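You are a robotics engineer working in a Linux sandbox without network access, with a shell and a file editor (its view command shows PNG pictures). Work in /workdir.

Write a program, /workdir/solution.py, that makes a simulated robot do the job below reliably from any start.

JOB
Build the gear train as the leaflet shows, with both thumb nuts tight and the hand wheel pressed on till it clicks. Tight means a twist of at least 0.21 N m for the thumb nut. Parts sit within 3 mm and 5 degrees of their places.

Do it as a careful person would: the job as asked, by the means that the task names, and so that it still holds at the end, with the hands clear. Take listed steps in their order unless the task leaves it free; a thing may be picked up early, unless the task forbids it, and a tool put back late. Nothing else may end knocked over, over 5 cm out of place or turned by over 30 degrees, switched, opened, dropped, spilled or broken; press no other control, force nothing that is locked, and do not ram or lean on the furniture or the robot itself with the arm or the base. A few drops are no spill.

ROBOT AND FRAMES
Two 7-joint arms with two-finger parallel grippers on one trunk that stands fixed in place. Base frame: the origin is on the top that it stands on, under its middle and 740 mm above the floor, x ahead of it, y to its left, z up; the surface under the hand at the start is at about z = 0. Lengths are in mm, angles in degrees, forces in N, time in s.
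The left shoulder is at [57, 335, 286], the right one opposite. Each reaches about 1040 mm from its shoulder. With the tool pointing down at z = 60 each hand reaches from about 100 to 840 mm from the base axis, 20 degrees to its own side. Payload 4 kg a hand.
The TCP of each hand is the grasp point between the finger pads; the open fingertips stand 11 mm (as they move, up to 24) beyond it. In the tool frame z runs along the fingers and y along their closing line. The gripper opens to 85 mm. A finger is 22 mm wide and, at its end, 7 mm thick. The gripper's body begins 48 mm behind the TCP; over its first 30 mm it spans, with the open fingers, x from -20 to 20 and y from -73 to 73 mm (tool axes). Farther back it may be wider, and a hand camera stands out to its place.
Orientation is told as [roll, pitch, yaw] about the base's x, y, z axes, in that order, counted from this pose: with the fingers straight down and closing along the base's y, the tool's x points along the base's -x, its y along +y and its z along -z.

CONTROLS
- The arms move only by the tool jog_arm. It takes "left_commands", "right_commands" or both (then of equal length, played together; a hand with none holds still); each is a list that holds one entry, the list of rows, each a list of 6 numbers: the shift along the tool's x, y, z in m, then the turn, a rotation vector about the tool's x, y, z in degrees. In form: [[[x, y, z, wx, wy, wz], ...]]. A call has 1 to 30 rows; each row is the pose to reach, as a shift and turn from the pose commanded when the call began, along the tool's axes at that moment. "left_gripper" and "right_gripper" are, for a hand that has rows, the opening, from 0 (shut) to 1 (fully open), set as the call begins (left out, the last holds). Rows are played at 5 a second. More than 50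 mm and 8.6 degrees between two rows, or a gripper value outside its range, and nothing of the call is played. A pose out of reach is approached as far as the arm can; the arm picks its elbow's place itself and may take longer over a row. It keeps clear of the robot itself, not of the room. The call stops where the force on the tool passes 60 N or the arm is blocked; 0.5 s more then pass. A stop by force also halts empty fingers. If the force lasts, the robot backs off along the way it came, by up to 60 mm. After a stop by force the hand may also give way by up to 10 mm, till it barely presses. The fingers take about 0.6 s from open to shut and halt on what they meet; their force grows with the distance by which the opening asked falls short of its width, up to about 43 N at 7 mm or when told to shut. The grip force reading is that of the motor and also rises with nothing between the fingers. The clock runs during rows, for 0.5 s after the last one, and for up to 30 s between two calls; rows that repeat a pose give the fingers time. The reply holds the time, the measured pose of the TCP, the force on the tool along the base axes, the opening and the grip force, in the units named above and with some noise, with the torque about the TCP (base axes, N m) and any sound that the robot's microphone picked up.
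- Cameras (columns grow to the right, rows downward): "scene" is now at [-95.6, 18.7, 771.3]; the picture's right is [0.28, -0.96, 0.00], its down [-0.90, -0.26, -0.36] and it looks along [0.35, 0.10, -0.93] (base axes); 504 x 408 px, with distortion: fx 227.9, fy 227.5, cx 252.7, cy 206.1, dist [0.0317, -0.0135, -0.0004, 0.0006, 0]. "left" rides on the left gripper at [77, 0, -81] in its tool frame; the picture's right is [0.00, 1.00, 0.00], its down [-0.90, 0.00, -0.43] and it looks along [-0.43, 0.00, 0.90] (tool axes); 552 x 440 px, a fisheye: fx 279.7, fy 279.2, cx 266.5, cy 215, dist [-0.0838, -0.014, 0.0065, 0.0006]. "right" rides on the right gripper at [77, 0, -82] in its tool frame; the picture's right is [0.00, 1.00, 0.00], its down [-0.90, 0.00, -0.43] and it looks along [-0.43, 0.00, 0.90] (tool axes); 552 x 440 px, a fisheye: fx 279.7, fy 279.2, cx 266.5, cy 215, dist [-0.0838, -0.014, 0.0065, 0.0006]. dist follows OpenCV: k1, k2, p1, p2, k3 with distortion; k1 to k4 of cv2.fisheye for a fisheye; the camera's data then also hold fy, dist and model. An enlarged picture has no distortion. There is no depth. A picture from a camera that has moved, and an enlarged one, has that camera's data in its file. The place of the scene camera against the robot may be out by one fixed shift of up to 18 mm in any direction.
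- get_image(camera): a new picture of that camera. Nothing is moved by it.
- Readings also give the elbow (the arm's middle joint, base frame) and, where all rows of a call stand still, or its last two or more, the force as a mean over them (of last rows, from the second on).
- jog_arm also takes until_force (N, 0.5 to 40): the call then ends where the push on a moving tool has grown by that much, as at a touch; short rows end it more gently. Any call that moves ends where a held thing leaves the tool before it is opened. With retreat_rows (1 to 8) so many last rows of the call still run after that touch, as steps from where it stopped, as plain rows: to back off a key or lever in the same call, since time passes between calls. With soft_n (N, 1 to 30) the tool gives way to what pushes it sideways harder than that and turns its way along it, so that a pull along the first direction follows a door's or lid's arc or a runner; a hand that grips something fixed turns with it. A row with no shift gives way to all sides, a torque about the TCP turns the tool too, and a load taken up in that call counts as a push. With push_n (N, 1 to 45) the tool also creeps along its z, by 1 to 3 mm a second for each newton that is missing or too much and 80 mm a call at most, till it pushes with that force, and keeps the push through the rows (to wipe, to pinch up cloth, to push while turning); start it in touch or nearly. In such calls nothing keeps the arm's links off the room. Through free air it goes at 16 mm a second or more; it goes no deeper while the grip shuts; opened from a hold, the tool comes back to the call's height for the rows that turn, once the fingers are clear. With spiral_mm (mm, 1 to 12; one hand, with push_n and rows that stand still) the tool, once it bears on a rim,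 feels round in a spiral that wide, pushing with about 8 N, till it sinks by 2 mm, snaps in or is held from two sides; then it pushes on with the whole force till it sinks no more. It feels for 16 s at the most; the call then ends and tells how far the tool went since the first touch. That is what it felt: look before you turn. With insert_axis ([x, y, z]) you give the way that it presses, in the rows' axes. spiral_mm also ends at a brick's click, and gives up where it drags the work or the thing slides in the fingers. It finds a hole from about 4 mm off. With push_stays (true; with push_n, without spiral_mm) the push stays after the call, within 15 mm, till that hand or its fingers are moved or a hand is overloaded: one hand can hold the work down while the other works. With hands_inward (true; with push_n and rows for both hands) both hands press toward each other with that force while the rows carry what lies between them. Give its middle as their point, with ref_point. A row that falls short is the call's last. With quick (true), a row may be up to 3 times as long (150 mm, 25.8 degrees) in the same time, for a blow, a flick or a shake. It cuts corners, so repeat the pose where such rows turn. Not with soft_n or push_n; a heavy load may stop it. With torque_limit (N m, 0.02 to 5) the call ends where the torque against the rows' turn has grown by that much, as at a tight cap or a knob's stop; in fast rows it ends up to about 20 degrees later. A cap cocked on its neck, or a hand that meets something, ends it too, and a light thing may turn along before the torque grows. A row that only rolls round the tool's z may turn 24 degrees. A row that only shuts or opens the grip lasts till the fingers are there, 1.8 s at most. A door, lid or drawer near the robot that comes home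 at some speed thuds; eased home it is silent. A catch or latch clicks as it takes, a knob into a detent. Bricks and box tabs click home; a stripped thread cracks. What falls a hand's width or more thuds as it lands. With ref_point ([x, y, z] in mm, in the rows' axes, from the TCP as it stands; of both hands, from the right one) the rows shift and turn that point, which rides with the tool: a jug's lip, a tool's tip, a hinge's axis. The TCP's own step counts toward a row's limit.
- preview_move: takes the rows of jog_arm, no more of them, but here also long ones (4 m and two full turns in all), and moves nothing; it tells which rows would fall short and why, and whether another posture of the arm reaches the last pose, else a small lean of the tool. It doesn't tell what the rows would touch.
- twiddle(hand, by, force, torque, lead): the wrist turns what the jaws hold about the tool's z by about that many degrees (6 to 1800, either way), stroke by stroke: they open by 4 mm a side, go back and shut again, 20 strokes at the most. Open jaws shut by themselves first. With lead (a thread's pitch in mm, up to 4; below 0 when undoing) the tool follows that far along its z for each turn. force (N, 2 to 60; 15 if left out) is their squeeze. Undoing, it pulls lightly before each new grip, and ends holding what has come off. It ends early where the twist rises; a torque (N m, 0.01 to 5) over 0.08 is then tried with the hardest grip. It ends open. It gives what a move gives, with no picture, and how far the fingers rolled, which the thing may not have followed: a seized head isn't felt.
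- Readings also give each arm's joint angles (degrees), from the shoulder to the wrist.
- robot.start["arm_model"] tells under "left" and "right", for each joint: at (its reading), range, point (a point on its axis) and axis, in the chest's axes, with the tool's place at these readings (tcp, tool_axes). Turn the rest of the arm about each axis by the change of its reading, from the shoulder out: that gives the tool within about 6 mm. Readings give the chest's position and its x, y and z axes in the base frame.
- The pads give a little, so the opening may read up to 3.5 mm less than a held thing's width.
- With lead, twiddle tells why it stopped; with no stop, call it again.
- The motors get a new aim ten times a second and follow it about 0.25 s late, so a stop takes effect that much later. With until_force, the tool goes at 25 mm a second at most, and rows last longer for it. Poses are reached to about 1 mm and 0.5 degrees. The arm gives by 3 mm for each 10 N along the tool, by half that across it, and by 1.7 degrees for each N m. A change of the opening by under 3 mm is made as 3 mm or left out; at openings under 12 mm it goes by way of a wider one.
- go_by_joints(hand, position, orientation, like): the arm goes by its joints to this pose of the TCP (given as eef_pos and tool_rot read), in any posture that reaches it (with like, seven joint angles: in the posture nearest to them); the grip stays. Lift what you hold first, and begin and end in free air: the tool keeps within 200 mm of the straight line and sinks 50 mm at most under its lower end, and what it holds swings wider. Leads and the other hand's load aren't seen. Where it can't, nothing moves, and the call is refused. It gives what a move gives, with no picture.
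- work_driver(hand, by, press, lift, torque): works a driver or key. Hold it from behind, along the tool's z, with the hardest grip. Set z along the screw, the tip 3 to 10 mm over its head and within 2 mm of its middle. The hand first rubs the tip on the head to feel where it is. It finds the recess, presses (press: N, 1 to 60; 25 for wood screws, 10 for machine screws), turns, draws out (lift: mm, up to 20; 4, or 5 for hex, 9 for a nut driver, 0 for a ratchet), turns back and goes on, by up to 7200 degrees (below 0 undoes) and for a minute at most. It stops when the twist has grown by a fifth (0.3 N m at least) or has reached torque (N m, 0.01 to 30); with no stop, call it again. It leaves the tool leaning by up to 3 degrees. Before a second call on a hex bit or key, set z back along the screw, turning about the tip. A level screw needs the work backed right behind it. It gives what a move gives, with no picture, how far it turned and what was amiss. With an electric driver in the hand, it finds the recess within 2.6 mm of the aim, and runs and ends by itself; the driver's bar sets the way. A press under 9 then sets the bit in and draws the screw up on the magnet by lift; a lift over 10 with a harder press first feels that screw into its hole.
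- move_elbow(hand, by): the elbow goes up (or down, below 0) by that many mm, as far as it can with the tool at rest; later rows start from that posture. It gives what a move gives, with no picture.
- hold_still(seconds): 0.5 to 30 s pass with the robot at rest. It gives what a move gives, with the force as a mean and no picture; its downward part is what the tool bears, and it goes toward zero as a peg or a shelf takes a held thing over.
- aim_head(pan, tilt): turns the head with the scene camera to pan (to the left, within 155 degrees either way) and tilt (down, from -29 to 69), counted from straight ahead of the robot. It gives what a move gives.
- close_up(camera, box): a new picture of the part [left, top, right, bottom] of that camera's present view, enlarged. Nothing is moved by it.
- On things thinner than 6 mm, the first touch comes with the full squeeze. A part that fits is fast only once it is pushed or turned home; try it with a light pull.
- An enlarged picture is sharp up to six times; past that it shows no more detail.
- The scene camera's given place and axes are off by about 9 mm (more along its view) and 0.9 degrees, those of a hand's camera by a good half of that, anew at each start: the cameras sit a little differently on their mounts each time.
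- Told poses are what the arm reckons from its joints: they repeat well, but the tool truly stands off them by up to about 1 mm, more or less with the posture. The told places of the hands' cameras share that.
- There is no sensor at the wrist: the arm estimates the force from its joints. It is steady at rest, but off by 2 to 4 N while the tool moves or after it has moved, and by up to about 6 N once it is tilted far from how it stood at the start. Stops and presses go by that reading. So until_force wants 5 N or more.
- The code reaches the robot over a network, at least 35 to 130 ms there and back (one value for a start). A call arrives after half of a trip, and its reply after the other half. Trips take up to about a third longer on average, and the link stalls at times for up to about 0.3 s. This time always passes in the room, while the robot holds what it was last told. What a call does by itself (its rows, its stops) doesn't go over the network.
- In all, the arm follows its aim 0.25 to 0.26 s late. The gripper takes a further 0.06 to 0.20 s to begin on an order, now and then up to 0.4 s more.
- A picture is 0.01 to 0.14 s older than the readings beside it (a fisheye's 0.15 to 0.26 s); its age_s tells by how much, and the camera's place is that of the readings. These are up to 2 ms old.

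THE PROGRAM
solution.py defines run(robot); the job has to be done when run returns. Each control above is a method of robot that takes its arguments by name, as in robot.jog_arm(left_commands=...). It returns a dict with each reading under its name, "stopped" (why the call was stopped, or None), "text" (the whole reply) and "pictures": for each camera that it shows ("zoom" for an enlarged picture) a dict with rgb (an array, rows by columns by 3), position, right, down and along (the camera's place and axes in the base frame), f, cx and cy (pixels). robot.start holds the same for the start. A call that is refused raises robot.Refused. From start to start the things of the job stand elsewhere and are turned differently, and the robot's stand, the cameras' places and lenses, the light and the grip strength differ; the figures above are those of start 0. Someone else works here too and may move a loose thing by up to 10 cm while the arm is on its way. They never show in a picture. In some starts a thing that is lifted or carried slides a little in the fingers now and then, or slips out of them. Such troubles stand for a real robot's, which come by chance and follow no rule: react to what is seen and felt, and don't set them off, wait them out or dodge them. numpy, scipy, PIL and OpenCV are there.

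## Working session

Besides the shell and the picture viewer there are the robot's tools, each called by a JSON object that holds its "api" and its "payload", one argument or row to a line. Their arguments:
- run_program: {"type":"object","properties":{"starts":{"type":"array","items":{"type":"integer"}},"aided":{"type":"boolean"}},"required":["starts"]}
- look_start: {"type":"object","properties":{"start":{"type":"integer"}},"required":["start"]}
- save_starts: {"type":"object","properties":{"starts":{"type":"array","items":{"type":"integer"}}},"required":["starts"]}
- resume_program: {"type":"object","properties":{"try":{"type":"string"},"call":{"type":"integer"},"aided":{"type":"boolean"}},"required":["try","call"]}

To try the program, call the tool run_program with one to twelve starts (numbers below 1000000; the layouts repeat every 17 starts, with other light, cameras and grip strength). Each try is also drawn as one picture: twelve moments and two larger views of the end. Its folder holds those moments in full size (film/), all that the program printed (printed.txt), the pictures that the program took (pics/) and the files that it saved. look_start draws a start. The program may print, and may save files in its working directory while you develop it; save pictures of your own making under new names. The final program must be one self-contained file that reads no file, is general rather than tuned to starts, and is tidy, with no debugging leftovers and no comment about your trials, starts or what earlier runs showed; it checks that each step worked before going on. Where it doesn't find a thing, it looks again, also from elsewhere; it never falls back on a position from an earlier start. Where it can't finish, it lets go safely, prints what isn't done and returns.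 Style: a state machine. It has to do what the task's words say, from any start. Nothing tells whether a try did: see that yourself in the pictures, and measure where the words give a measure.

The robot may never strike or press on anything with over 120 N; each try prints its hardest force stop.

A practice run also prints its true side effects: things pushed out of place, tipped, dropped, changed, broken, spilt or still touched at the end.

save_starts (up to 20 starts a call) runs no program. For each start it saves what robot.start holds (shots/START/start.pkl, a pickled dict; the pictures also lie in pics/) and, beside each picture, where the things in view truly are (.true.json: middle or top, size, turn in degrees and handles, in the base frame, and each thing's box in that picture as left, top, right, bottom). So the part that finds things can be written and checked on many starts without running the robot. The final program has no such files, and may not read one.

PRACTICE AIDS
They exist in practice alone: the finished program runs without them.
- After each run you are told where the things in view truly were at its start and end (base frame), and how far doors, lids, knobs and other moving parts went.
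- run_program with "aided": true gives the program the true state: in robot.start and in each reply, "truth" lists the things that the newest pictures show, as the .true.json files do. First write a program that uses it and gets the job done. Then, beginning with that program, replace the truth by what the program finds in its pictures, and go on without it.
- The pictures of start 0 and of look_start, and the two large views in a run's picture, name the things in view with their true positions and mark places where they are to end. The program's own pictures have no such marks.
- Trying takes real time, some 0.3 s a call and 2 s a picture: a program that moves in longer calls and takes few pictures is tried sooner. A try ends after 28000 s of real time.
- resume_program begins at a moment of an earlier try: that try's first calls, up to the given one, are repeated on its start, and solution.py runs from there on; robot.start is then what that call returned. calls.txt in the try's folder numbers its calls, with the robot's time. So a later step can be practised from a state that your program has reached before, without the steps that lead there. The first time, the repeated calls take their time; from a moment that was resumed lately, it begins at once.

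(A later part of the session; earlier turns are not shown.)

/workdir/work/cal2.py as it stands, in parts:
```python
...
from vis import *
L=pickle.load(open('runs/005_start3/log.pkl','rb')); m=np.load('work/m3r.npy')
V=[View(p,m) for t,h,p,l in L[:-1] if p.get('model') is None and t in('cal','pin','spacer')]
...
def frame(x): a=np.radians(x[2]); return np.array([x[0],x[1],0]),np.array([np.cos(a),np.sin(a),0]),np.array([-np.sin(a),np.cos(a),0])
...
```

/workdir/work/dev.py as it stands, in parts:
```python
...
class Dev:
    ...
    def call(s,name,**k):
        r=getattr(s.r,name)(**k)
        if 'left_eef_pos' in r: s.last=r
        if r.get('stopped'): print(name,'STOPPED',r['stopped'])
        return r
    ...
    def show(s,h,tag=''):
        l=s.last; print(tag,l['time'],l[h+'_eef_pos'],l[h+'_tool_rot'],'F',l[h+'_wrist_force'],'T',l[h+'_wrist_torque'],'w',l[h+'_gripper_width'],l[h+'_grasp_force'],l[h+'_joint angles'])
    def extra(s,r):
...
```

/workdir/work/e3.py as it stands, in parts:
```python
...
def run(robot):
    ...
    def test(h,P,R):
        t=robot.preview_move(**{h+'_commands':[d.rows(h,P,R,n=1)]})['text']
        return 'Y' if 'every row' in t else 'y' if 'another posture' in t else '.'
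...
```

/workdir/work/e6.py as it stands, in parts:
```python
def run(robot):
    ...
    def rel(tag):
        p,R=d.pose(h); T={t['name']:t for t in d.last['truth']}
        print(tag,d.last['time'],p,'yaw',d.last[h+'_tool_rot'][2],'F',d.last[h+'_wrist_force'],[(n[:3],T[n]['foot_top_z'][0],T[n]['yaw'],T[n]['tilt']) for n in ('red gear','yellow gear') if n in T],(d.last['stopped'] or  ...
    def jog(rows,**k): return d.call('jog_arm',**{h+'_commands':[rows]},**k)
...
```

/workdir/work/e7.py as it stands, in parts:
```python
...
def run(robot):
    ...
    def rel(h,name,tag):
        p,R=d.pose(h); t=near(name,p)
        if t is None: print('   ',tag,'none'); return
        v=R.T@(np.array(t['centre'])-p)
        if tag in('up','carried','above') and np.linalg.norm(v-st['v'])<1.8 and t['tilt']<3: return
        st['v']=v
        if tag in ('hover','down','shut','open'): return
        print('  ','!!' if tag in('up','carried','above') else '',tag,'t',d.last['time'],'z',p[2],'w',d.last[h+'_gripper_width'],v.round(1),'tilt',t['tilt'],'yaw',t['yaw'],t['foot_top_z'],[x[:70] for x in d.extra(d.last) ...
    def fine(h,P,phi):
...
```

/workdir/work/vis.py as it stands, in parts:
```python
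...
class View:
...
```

View /workdir/work/m.png

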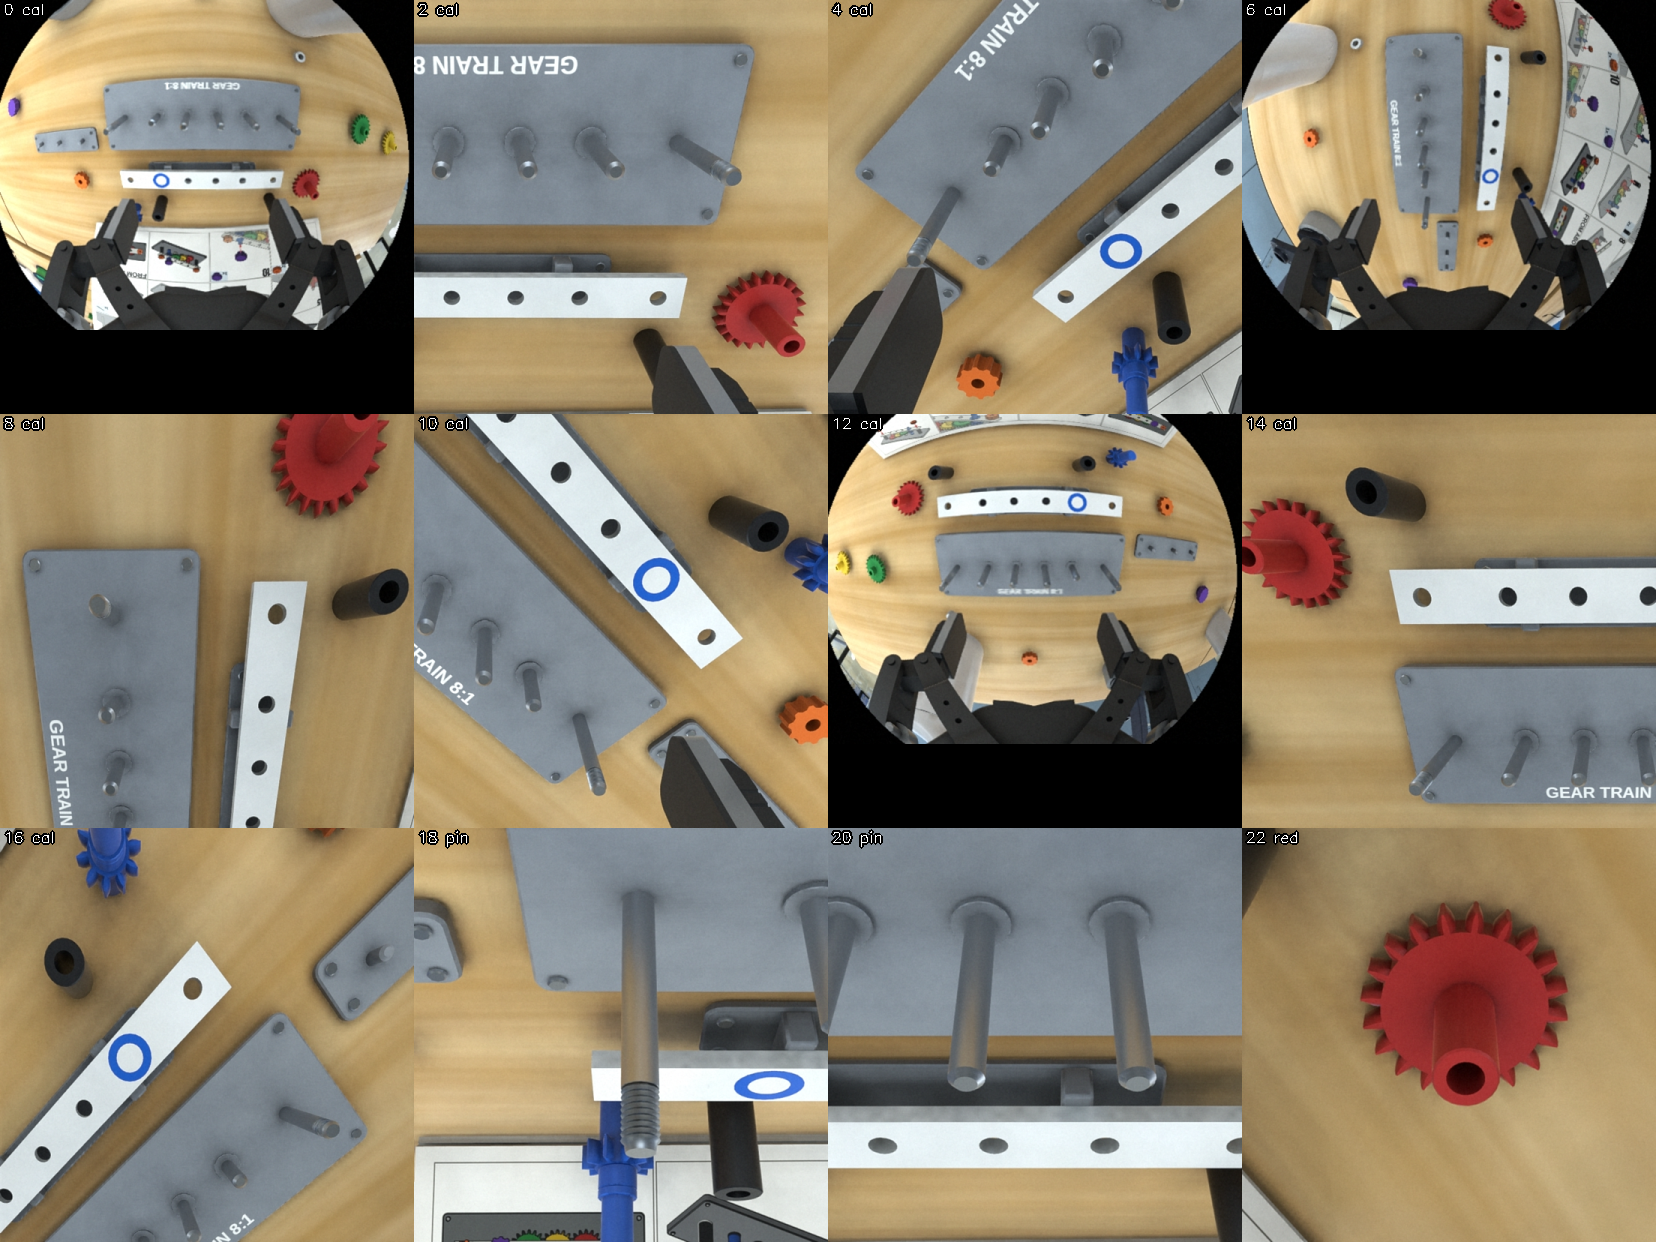

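```bash
cd /workdir; cat runs/*/printed.txt | grep -E 'STOPPED|fall short|in reach' | sed -E 's/[0-9]+(\.[0-9]+)?/N/g' | cut -c1-260 | sort | uniq -c | sort -rn | head -20; head -c 600 runs/010_start46/calls.txt; tail -12 runs/010_start46/printed.txt | cut -c1-250; grep -n twiddle runs/00[89]*/printed.txt | cut -c1-400 | head; cat shots/0/pics/000_scene.json
```

```text
      5 jog_arm STOPPED stopped in row N (right hand): the force on the tool changed by as much as was asked; the commanded pose now lies on the row's line, as far along as the tool got
      3 twiddle STOPPED the grip shut on nothing
      3 jog_arm STOPPED stopped in row N (right hand): it sank and bears again, or is held from two sides; the commanded pose is now the measured one
      2 jog_arm STOPPED stopped in row N (left hand): the force on the tool changed by as much as was asked; the commanded pose now lies on the row's line, as far along as the tool got
      2 jog_arm STOPPED stopped in row N (left hand): it sank and bears again, or is held from two sides; the commanded pose is now the measured one
      2 [N, N, N] N {'stopped': None, 'text': 'left hand would fall short: row N (row N: joint N at its end (N is at the shoulder); short by N mm and N degrees; no clear posture reaches the last pose from here)', 'left hand would fall short': 'row N (row N: joint N at
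      1 twiddle STOPPED the twist at the wrist rose to the torque asked for
      1 twiddle STOPPED the jaws are shut, and hold nothing
      1 [N, N, N] N {'stopped': None, 'text': 'left hand would fall short: row N, N (row N: joint N at its end (N is at the shoulder); short by N mm and N degrees; no clear posture reaches the last pose from here; it does with the tool turned by [N, N, N] degrees abou
      1 [N, N, N] N {'stopped': None, 'text': 'left hand would fall short: row N (row N: joint N, N at its end (N is at the shoulder); short by N mm and N degrees; no clear posture reaches the last pose from here; it does with the tool turned by [N, N, N] degrees abou
      1 [N, N, N] N {'stopped': None, 'text': 'left hand would fall short: row N (row N: joint N, N at its end (N is at the shoulder); short by N mm and N degrees; no clear posture reaches the last pose from here)', 'left hand would fall short': 'row N (row N: joint N
      1 [N, N, N] N {'stopped': None, 'text': 'every row is in reach', 'every row is in reach': '', 'truth': [{'name': 'red gear', 'centre': [N, N, N], 'size': [N, N, N], 'yaw': -N, 'tilt': N, 'foot_top_z': [N, N]}, {'name': 'yellow gear', 'centre': [N, N, N], 'size':
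      1 [N, N, N] N {'stopped': None, 'text': "left hand would fall short: row N, N (row N: the arm would meet the robot's body; short by N mm and N degrees; no clear posture reaches the last pose from here)", 'left hand would fall short': "row N, N (row N: the arm wo
      1 [N, -N, N] N {'stopped': None, 'text': "left hand would fall short: row N (row N: the arm would meet the robot's body; short by N mm and N degrees; another posture of the arm reaches the last pose)", 'left hand would fall short': "row N (row N: the arm would m
1 1.2 s jog_arm
2 5.8 s jog_arm
3 6.9 s jog_arm
4 7.9 s jog_arm
5 12.5 s jog_arm
6 15.2 s jog_arm
7 15.3 s get_image
8 17.3 s jog_arm
9 17.5 s get_image
10 18.9 s jog_arm
11 19.9 s jog_arm
12 21.0 s jog_arm
13 23.2 s jog_arm
14 25.0 s jog_arm
15 26.1 s jog_arm
16 27.3 s jog_arm
17 29.5 s jog_arm
18 30.5 s jog_arm
19 30.7 s close_up
20 32.1 s jog_arm
21 37.2 s jog_arm
22 38.6 s jog_arm
23 40.1 s jog_arm
24 42.7 s jog_arm
25 42.9 s get_image
26 44.3 s jog_arm
27 45.4 s jog_arm
28 47.2 s jog_arm
29 49.1 s jog_arm
30 50.2 s jog_arm
31 51.4 s jog_arm
32 54.2 s jog_arm
33 55.3 s jog_arm
34 56.3 s jo    turned t 258.4 z 97.8 w 26.8 [-0.5  0.4 18.8] tilt 0 yaw 24.0 [72.0, 87.0] []
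    turned t 261.9 z 92.1 w 26.8 [-0.3 -0.1 18.1] tilt 0 yaw 45.0 [66.0, 81.0] []
    left t 264.8 z 128.5 w 41.6 [-0.3 -0.4 54.5] tilt 0 yaw 45.0 [66.0, 81.0] []
thumb nut right [283. -65.   8.] 49.919072383064986 45.0
    held [-0.5  0.4 18.3] 40.8
    in t 283.4 z 92.7 w 27.5 [-1.1  0.3 18.7] tilt 0 yaw -19.0 [66.0, 81.0] []
    left t 285.9 z 130.3 w 42.5 [-1.1  0.4 56.3] tilt 0 yaw -19.0 [66.0, 81.0] []
hand wheel right [113.  -3.  11.] -1.5207696611437658 45.0
    held [-0.   0.4 17.7] 40.6
    in t 303.5 z 95.9 w 35.6 [-0.5 -0.1 17.9] tilt 0 yaw -124.0 [67.0, 89.0] []
    pressed t 306.5 z 94.2 w 35.6 [-0.1  0.  17.2] tilt 2 yaw -124.0 [65.0, 88.0] ['heard: snap']
    left t 309.5 z 115.7 w 48.8 [-1.3  0.4 38.7] tilt 0 yaw -125.0 [66.0, 88.0] []
runs/008_start12/printed.txt:115:    twiddle t 324.2 tcp [369.7 192.3  90.3] F [-1.1, 0.8, -0.8] w 40.9 0.1 rel (array([-0.81, -0.11, 19.3 ]), 'tilt', 0, 'z', [63.0, 78.0]) ['fingers rolled: 890.0', 'strokes: 6']
runs/008_start12/printed.txt:116:twiddle STOPPED the twist at the wrist rose to the torque asked for
runs/008_start12/printed.txt:117:    twiddle t 392.2 tcp [370.4 192.6  88.4] F [-0.7, 0.7, -0.1] w 40.3 0.0 rel (array([-0.31, -0.12, 20.41]), 'tilt', 0, 'z', [61.0, 76.0]) ['fingers rolled: 681.0', 'strokes: 6', 'stopped: the twist at the wrist rose to the torque asked for']
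runs/008_start12/printed.txt:130:twiddle STOPPED the grip shut on nothing
runs/008_start12/printed.txt:131:    twiddle t 434.1 tcp [232.   44.2 107.3] F [-0.1, 1.0, 1.1] w 0.0 37.1 rel None ['fingers rolled: 180.0', 'strokes: 2', 'stopped: the grip shut on nothing']
runs/008_start12/printed.txt:132:twiddle STOPPED the grip shut on nothing
runs/008_start12/printed.txt:133:    twiddle t 435.5 tcp [232.   44.2 107.3] F [-0.3, 0.9, 1.1] w 0.0 36.7 rel None ['fingers rolled: 0.0', 'strokes: 0', 'stopped: the grip shut on nothing']
runs/008_start12/printed.txt:134:twiddle STOPPED the grip shut on nothing
runs/008_start12/printed.txt:135:    twiddle t 450.0 tcp [231.5  44.1 107.7] F [-0.6, 1.1, 0.2] w 0.0 36.8 rel None ['fingers rolled: 1.0', 'strokes: 1', 'stopped: the grip shut on nothing']
runs/008_start12/printed.txt:136:twiddle STOPPED the jaws are shut, and hold nothing
{"position": [-95.6, 18.7, 771.3], "right": [0.278, -0.9606, 0.0], "down": [-0.8953, -0.2591, -0.3624], "along": [0.3481, 0.1007, -0.932], "f": 227.9, "cx": 252.7, "cy": 206.1, "fy": 227.5, "dist": [0.0317, -0.0135, -0.0004, 0.0006, 0], "model": "radial", "age_s": 0.031}
```

```bash
mkdir -p /workdir/src && cd /workdir/src && cat > 10_model.py <<'E'
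"""Builds the gear train of the leaflet with a two-armed robot, as a state machine.

Lengths are in mm, angles in degrees and forces in N, all in the robot's base frame.
A hand pose is (x, y, z, heading, lean): the heading points to the hand's camera side,
and the lean tips the fingers toward that side. A placement is (x, y, z, yaw).
"""
import itertools
import math
from dataclasses import dataclass, field

import cv2
import numpy as np
from scipy.ndimage import gaussian_filter1d, map_coordinates
from scipy.optimize import least_squares
from scipy.spatial.transform import Rotation

# ---------------------------------------------------------------------------- the kit


@dataclass(frozen=True)
class Kind:
    name: str
    colour: str
    profile: tuple      # (radius, bottom, top) of each round section, from the foot up
    width: float        # across the place where it is held
    grip: float         # height of the fingertips over its foot while it is held

    @property
    def height(self):
        return max(top for _, _, top in self.profile)

    @property
    def radius(self):
        return max(radius for radius, _, _ in self.profile)


RED = Kind("red gear", "red", ((24, 0, 10), (7.5, 10, 40)), 15, 14)
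YELLOW = Kind("yellow gear", "yellow", ((12, 0, 10), (24, 10, 20), (7.5, 20, 40)), 15, 22)
GREEN = Kind("green gear", "green", ((12, 0, 10), (24, 10, 20), (7.5, 20, 30)), 15, 21.5)
SPACER = Kind("short spacer", "pale", ((7.5, 0, 10),), 15, 1.8)
PINION = Kind("blue pinion", "blue", ((7.5, 0, 40), (12, 20, 30), (6, 40, 64)), 12, 42)
PILLAR = Kind("long pillar", "black", ((9, 0, 43),), 18, 15)
BRIDGE = Kind("bearing bridge", "pale", ((13, 0, 6),), 26, -3)
NUT = Kind("thumb nut", "orange", ((13.5, 0, 15),), 28, 2.5)
WHEEL = Kind("hand wheel", "purple", ((17.5, 6, 22),), 35, 6)


@dataclass(frozen=True)
class Step:
    kind: Kind
    station: float      # along the row of pins
    seat: float         # height of the part's foot once it is home
    entry: float        # height of its foot where it meets its pin
    let_go: float       # height of its foot at which the hand is done lowering it
    meshes: bool = False


STEPS = (
    Step(RED, -54, 12, 63, 12),
    Step(YELLOW, -18, 12, 63, 12, meshes=True),
    Step(SPACER, 18, 12, 63, 33),
    Step(GREEN, 18, 22, 63, 22, meshes=True),
    Step(PINION, 54, 12, 46, 12, meshes=True),
    Step(PILLAR, -98, 10, 73, 10),
    Step(PILLAR, 98, 10, 73, 10),
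    Step(BRIDGE, 0, 53, 76, 53),
    Step(NUT, -98, 59, 73, 66),
    Step(NUT, 98, 59, 73, 66),
    Step(WHEEL, 54, 66, 76, 67),
)

PLATE_HALF = (127.5, 46.0)
PLATE_TOP = 10.0
TRAIN_TOP = 88.0
BRIDGE_HALF = (112.0, 13.0)
BRIDGE_HOLES = (-98.0, -54.0, -18.0, 18.0, 98.0)
BRIDGE_RING = 54.0
STAND_OFFSET = 85.0         # from the row of pins to the bridge on its stand
STAND_TOP = 16.0
RACK_OFFSET = 195.0         # along the row of pins, to the small plate with pegs
LEAFLET_HALF_WIDTH = 210.0
LEAFLET_DEPTH = 193.0
LEAFLET_RIDGE = (134.0, 265.0)  # behind and above the middle of its front edge
TOOTH_HEIGHT = 10.0
THREAD_LEAD = 1.25

# ---------------------------------------------------------------------------- geometry

TOOL_DOWN = np.diag([-1.0, 1.0, -1.0])
UP = np.array([0.0, 0.0, 1.0])


class Setback(Exception):
    """An action did not go as planned."""


def wrap(angle):
    return (angle + 180.0) % 360.0 - 180.0


def direction(angle):
    return np.array([math.cos(math.radians(angle)), math.sin(math.radians(angle)), 0.0])


def bearing(vector):
    vector = np.asarray(vector)
    return np.degrees(np.arctan2(vector[..., 1], vector[..., 0]))


def distance(a, b):
    """Distance as seen from above."""
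    return math.hypot(a[0] - b[0], a[1] - b[1])


def to_base(placement, points):
    """Points given in a placed thing's own frame, in the base frame."""
    axes = np.array([direction(placement[3]), direction(placement[3] + 90), UP])
    return np.asarray(points, float) @ axes + placement[:3]


def to_local(placement, points):
    axes = np.array([direction(placement[3]), direction(placement[3] + 90), UP])
    return (np.asarray(points, float) - placement[:3]) @ axes.T


def attitude(poses):
    """The tool's axes (as columns) at one pose or at many."""
    poses = np.asarray(poses, float)
    angles = np.stack([poses[..., 4], poses[..., 3] + 180.0], -1)
    return Rotation.from_euler("yz", angles, degrees=True).as_matrix() @ TOOL_DOWN


def at_height(pose, z):
    return np.array([pose[0], pose[1], z, *pose[3:]])


def subdivide(waypoints, step, turn):
    """Poses along the waypoints, without the first, at most so far apart."""
    poses = []
    for a, b in zip(waypoints, waypoints[1:]):
        change = b - a
        count = max(1, math.ceil(np.linalg.norm(change[:3]) / step),
                    math.ceil(np.linalg.norm(change[3:]) / turn))
        poses += [a + change * (i + 1) / count for i in range(count)]
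    return np.array(poses)


@dataclass(eq=False)
class Part:
    kind: Kind
    foot: np.ndarray
    yaw: float = 0.0
    quality: float = 1.0

    @property
    def placement(self):
        return np.array([*self.foot, self.yaw])


E
cat > 30_arm.py <<'E'
# ---------------------------------------------------------------------------- the arms

FULL_OPENING = 85.0
PAD_HALF_WIDTH = 11.0
TRAVEL_HEIGHT = 128.0       # of the TCP, with the empty fingers over everything but the leaflet
PARK_HEIGHT = 340.0
WRIST_TURN_LIMIT = 150.0
WRIST_RANGE = (258.0, 720.0)  # from the shoulder to the wrist's centre
TOUCH_FORCE = 9.0
STILL = [0.0] * 6


def finger_reach(opening):
    """How far the fingertips stand beyond the TCP."""
    return math.sqrt(57.15 ** 2 - (opening / 2 - 6) ** 2) - 33.15


def hand_spheres(opening):
    """Spheres (x, y, z, radius) in the tool frame that cover the hand and the wrist."""
    tip, pad = finger_reach(opening), opening / 2
    finger = [(x, pad + 3.5, tip - 4, 4) for x in (-8, -3, 3, 8)]
    finger += [(x, pad + 7, tip - rise, 7.5) for x in (-5, 5) for rise in (13, 22, 31)]
    finger += [(x, pad + 12 + (42 - pad) * k, tip - 42 - 24 * k, 11 + 6 * k)
               for x in (-6, 6) for k in (0, 0.33, 0.67, 1)]
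    finger += [(0, 54, -72, 23), (0, 22, -72, 27), (60, 22, -152, 31)]
    middle = [(0, 0, -112, 42), (-42, 0, -100, 26), (50, 0, -105, 25), (84, 0, -99, 27)]
    middle += [(0, 0, -rise, 50) for rise in range(150, 311, 40)]
    return np.array(finger + [(x, -y, z, r) for x, y, z, r in finger] + middle, float)


class Link:
    """Calls the robot and keeps its newest readings."""

    def __init__(self, robot):
        self.robot = robot
        self.readings = robot.start

    def __call__(self, control, **arguments):
        try:
            reply = getattr(self.robot, control)(**arguments)
        except self.robot.Refused as refusal:
            raise Setback(f"{control} was refused: {refusal}") from refusal
        if "left_eef_pos" in reply:
            self.readings = reply
        return reply


class Arm:
    def __init__(self, link, side):
        self.link, self.side = link, side
        self.sign = 1.0 if side == "left" else -1.0
        start = link.robot.start
        model = start["arm_model"][side]
        joints = np.array(model["point"])
        self.shoulder = np.array([*joints[0, :2], joints[1, 2]]) + start["chest position"]
        self.hand_length = np.linalg.norm(model["tcp"] - joints[5])
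        self.mount = np.zeros(6)    # the camera's shift and turn from where it is told to be
        self.plate = None           # the plate's placement as this arm sees it
        self.parked = False

    def reading(self, name):
        return self.link.readings[f"{self.side}_{name}"]

    @property
    def position(self):
        return np.array(self.reading("eef_pos"), float)

    @property
    def axes(self):
        turn = Rotation.from_euler("xyz", self.reading("tool_rot"), degrees=True)
        return turn.as_matrix() @ TOOL_DOWN

    @property
    def opening(self):
        return self.reading("gripper_width")

    @property
    def pose(self):
        """The present pose, with its heading wound as the wrist's last joint is."""
        position, axes = self.position, self.axes
        heading = bearing(axes[:, 1]) + 90.0
        lean = math.degrees(math.asin(axes[:, 2] @ direction(heading)))
        wound = self.azimuth(position) - self.sign * self.reading("joint angles")[6]
        return np.array([*position, wound + wrap(heading - wound), lean])

    def azimuth(self, points):
        return bearing(np.asarray(points)[..., :2] - self.shoulder[:2])

    def wound(self, point, heading, lean=0.0):
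        """A pose whose heading is wound so that the wrist's last joint allows it."""
        azimuth = self.azimuth(point)
        return np.array([*point[:3], azimuth + wrap(heading - azimuth), lean])

    def wrist_turn(self, poses):
        return np.abs(np.asarray(poses)[..., 3] - self.azimuth(poses))

    def in_range(self, poses, spare=0.0):
        """A quick test of reach; the robot's own preview has the last word."""
        poses = np.atleast_2d(poses)
        wrists = poses[:, :3] - self.hand_length * attitude(poses)[:, :, 2] - self.shoulder
        spans = np.linalg.norm(wrists, axis=1)
        return bool(spans.min() > WRIST_RANGE[0] + spare and spans.max() < WRIST_RANGE[1] - spare
                    and np.linalg.norm(wrists[:, :2], axis=1).min() > 150)

    def rows(self, poses):
        axes = self.axes
        shifts = (poses[:, :3] - self.position) @ axes / 1000.0
        turns = Rotation.from_matrix(axes.T @ attitude(poses)).as_rotvec(degrees=True)
        return np.hstack([shifts, turns]).tolist()

    def reaches(self, waypoints):
        poses = subdivide([self.pose, *waypoints], 1000.0, 60.0)
        reply = self.link("preview_move", **{f"{self.side}_commands": [self.rows(poses)]})
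        return "fall short" not in reply["text"]

    def jog(self, rows, opening=None, **options):
        options[f"{self.side}_commands"] = [rows]
        if opening is not None:
            options[f"{self.side}_gripper"] = min(1.0, opening / FULL_OPENING)
        self.parked = False
        return self.link("jog_arm", **options)

    def follow(self, waypoints, step=36.0, opening=None):
        """Moves through free air, and makes sure of having arrived."""
        poses = subdivide([self.pose, *waypoints], step, 7.5)
        for batch in np.array_split(poses, math.ceil(len(poses) / 20)):
            rows = self.rows(batch)
            reply = self.jog(rows + rows[-1:], opening)
            if reply["stopped"]:
                raise Setback(f"the {self.side} arm was {reply['stopped']}")
            if np.linalg.norm(self.position - batch[-1, :3]) > 6:
                raise Setback(f"the {self.side} arm fell short")

    def settle(self, pose):
        """Moves to a pose nearby and trims what the arm misses it by."""
        for _ in range(3):
            self.follow([pose])
            error = self.pose - pose
            if np.linalg.norm(error[:3]) < 0.4 and abs(error[3]) < 0.25:
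                break

    def rise(self, z):
        if self.position[2] < z - 1:
            self.follow([at_height(self.pose, z)])

    def lower(self, z, force=TOUCH_FORCE):
        """Goes straight down to a height; tells whether a touch ended that."""
        down = self.axes.T @ UP * (z - self.position[2])
        count = min(29, max(1, math.ceil(np.linalg.norm(down) / 4)))
        rows = [[*(down * (i + 1) / count / 1000.0), 0.0, 0.0, 0.0] for i in range(count)]
        return bool(self.jog(rows + rows[-1:], until_force=force)["stopped"])

    def set_opening(self, opening):
        self.jog([STILL] * 4, opening)

    def park(self):
        """Goes out to its own side, high over everything on the bench."""
        if self.parked:
            return
        side = 80.0 * self.sign
        rest = np.array([*(self.shoulder + 320 * direction(side))[:2], PARK_HEIGHT, side, 0.0])
        self.follow([rest])
        self.parked = True


E
cat > 40_room.py <<'E'
# ---------------------------------------------------------------------------- the bench

TRUNK_RADIUS = 52.0
ARM_BASE_RADIUS = 52.0


def block(centre, top, radius=0.0, half=(0.0, 0.0), yaw=0.0):
    """An upright prism over a rectangle that is grown by a radius."""
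    return [centre[0], centre[1], yaw, half[0], half[1], radius, top]


def part_blocks(part, margin=3.0):
    if part.kind is BRIDGE:
        return [block(part.foot, part.foot[2] + BRIDGE.height + margin, margin, BRIDGE_HALF,
                      part.yaw)]
    return [block(part.foot, part.foot[2] + top + margin, radius * 1.1 + margin)
            for radius, _, top in part.kind.profile]


def clearances(blocks, spheres):
    """How far each sphere (x, y, z, radius) is from the nearest block."""
    x, y, yaw, half_x, half_y, radius, top = np.asarray(blocks, float).T
    cos, sin = np.cos(np.radians(yaw)), np.sin(np.radians(yaw))
    dx, dy = spheres[..., 0, None] - x, spheres[..., 1, None] - y
    beside = np.hypot(np.maximum(np.abs(dx * cos + dy * sin) - half_x, 0),
                      np.maximum(np.abs(dy * cos - dx * sin) - half_y, 0)) - radius
    above = spheres[..., 2, None] - top
    gaps = np.hypot(np.maximum(beside, 0), np.maximum(above, 0))
    return (gaps + np.minimum(np.maximum(beside, above), 0)).min(-1) - spheres[..., 3]


def clearance(blocks, body, poses):
    """How near a body of spheres in the tool frame comes to the blocks at these poses."""
    poses = np.atleast_2d(poses)
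    centres = np.einsum("pij,sj->psi", attitude(poses), body[:, :3]) + poses[:, None, :3]
    radii = np.broadcast_to(body[:, 3:], (*centres.shape[:2], 1))
    return clearances(blocks, np.concatenate([centres, radii], -1)).min()


@dataclass
class Bench:
    """Where things stand, as last seen."""

    arms: list
    plate: np.ndarray = None
    leaflet: np.ndarray = None      # the middle of its front edge; its own y runs backward
    parts: list = field(default_factory=list)   # the loose ones

    def fixture_blocks(self):
        plate, yaw = self.plate, self.plate[3]
        rack = to_base(plate, (RACK_OFFSET, 0, 0))
        return [block(plate, PLATE_TOP + 2, 2, PLATE_HALF, yaw),
                block(plate, TRAIN_TOP + 3, 3, (112, 26), yaw),
                block(to_base(plate, (0, STAND_OFFSET, 0)), STAND_TOP + 8, 2, (65, 17), yaw),
                block(rack, 8, 2, (52, 18), yaw),
                block(rack, 24, 6, (32, 0), yaw)]

    def standing_blocks(self):
        """The robot's own feet, the leaflet as a stair, and whatever lies behind the leaflet."""
        blocks = [block((0, 0), 1000, TRUNK_RADIUS)]
        blocks += [block(arm.shoulder, arm.shoulder[2], ARM_BASE_RADIUS) for arm in self.arms]
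        if self.leaflet is not None:
            back, top = LEAFLET_RIDGE
            for share in np.linspace(0, 1, 14, endpoint=False):
                half = (LEAFLET_HALF_WIDTH, (LEAFLET_DEPTH - share * back) / 2)
                centre = to_base(self.leaflet, (0, LEAFLET_DEPTH - half[1], 0))
                blocks.append(block(centre, top * (share + 1 / 14) + 8, 8, half, self.leaflet[3]))
            behind = to_base(self.leaflet, (0, LEAFLET_DEPTH + 500, 0))
            blocks.append(block(behind, top, 0, (1000, 500), self.leaflet[3]))
        return blocks

    def blocks(self, without=None):
        loose = [b for part in self.parts if part is not without for b in part_blocks(part)]
        return self.standing_blocks() + self.fixture_blocks() + loose

    def routes(self, arm, start, end, body):
        """Ways between two poses that keep the body clear, straight or by one corner."""
        blocks = self.blocks()
        least = min(4.0, clearance(blocks, body, [start, end]) - 0.5)
        spots = [start[:2], end[:2]]
        spots += [(arm.shoulder + reach * direction(arm.sign * angle))[:2]
                  for reach in range(270, 661, 65) for angle in range(-90, 91, 12)]
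        corners = [arm.wound((*spot, high[2]), like[3], like[4])
                   for spot in spots for like in (end, start)
                   for high in sorted((start, end), key=lambda pose: -pose[2])]
        corners.sort(key=lambda c: round(distance(start, c) + distance(c, end) - c[2] / 4))
        ways = [[corner, end] for corner in corners if arm.wrist_turn(corner) < WRIST_TURN_LIMIT]
        for way in ([[end]] if abs(start[2] - end[2]) < 80 else []) + ways:
            poses = subdivide([start, *way], 15.0, 8.0)
            if arm.in_range(poses) and clearance(blocks, body, poses) >= least:
                yield way

    def travel(self, arm, end, body, step=36.0, opening=None):
        for way in itertools.islice(self.routes(arm, arm.pose, end, body), 0, 40, 1):
            if arm.reaches(way):
                arm.follow(way, step, opening)
                return
        raise Setback(f"no clear way for the {arm.side} arm")


E
```

```text
(no output)
```

```bash
cd /workdir; cat work/cal2.py | head -30; python3 - <<'E'
import sys; sys.path.insert(0,'work')
from vis import *
L=pickle.load(open('runs/005_start3/log.pkl','rb')); m=np.load('work/m3r.npy')
ims=[]
for i,z in((0,10),(0,6),(12,10)):
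    v=View(L[i][2],m); im,P=v.top((245,140),(110,210),z,2.5); im=im[...,::-1].copy()
    for x in range(145,355,20):
        cv2.line(im,(int((x-135)*2.5),0),(int((x-135)*2.5),im.shape[0]),(0,0,255) if x==225 else (0,255,255),1); cv2.putText(im,str(x-225),(int((x-135)*2.5),12),0,0.4,(0,0,0),1)
    for y in range(-60,350,20):
        cv2.line(im,(0,int((y+70)*2.5)),(8,int((y+70)*2.5)),(0,0,255),1); cv2.putText(im,str(200-y),(8,int((y+70)*2.5)+4),0,0.4,(0,0,0),1)
    ims.append(im)
cv2.imwrite('work/m.png',np.hstack(ims))
E
```

```text
import sys; sys.path.insert(0,'work')
from vis import *
L=pickle.load(open('runs/005_start3/log.pkl','rb')); m=np.load('work/m3r.npy')
V=[View(p,m) for t,h,p,l in L[:-1] if p.get('model') is None and t in('cal','pin','spacer')]
x=np.r_[225,200,-90,128,46,8,0,m]
def frame(x): a=np.radians(x[2]); return np.array([x[0],x[1],0]),np.array([np.cos(a),np.sin(a),0]),np.array([-np.sin(a),np.cos(a),0])
for it in range(4):
    obs=[]; c,e1,e2=frame(x)
    for i,v in enumerate(V):
        v.set(x[7:]); F=warm(v.rgb)
        for s,(n,tg,hn,ht) in enumerate([(e1,e2,x[3],x[4]),(-e1,e2,x[3],x[4]),(e2,e1,x[4],x[3]),(-e2,e1,x[4],x[3])]):
            near=(v.C-c)@n>hn; z=0 if near else x[5]
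            X=c+n*hn+np.arange(-ht+8,ht-8,2)[:,None]*tg+[0,0,z]
            uv,st,ok=trace(v,F,X,np.tile(n,(len(X),1)),3 if it<2 else 2)
            ok&=st>0.02
            if ok.sum()>5: obs.append((i,s,near,uv[ok]))
    def res(x,parts=False):
        c,e1,e2=frame(x); r=[]
        for i,s,near,uv in obs:
            P=V[i].set(x[7:]).plane(uv,0 if near else x[5]); n=[e1,-e1,e2,-e2][s]
            r.append((P-c)@n-x[3+s//2]-(x[6] if near else 0))
        return r if parts else np.concatenate(r)
    s=least_squares(res,x,loss='soft_l1',f_scale=0.2); x=s.x; print(x,np.median(abs(s.fun)))
for o,r in zip(obs,res(x,True)): print(o[:3],len(r),np.median(r).round(2),np.std(r).round(2),end=' | ')
np.save('work/m3r_b.npy',x[7:])
```

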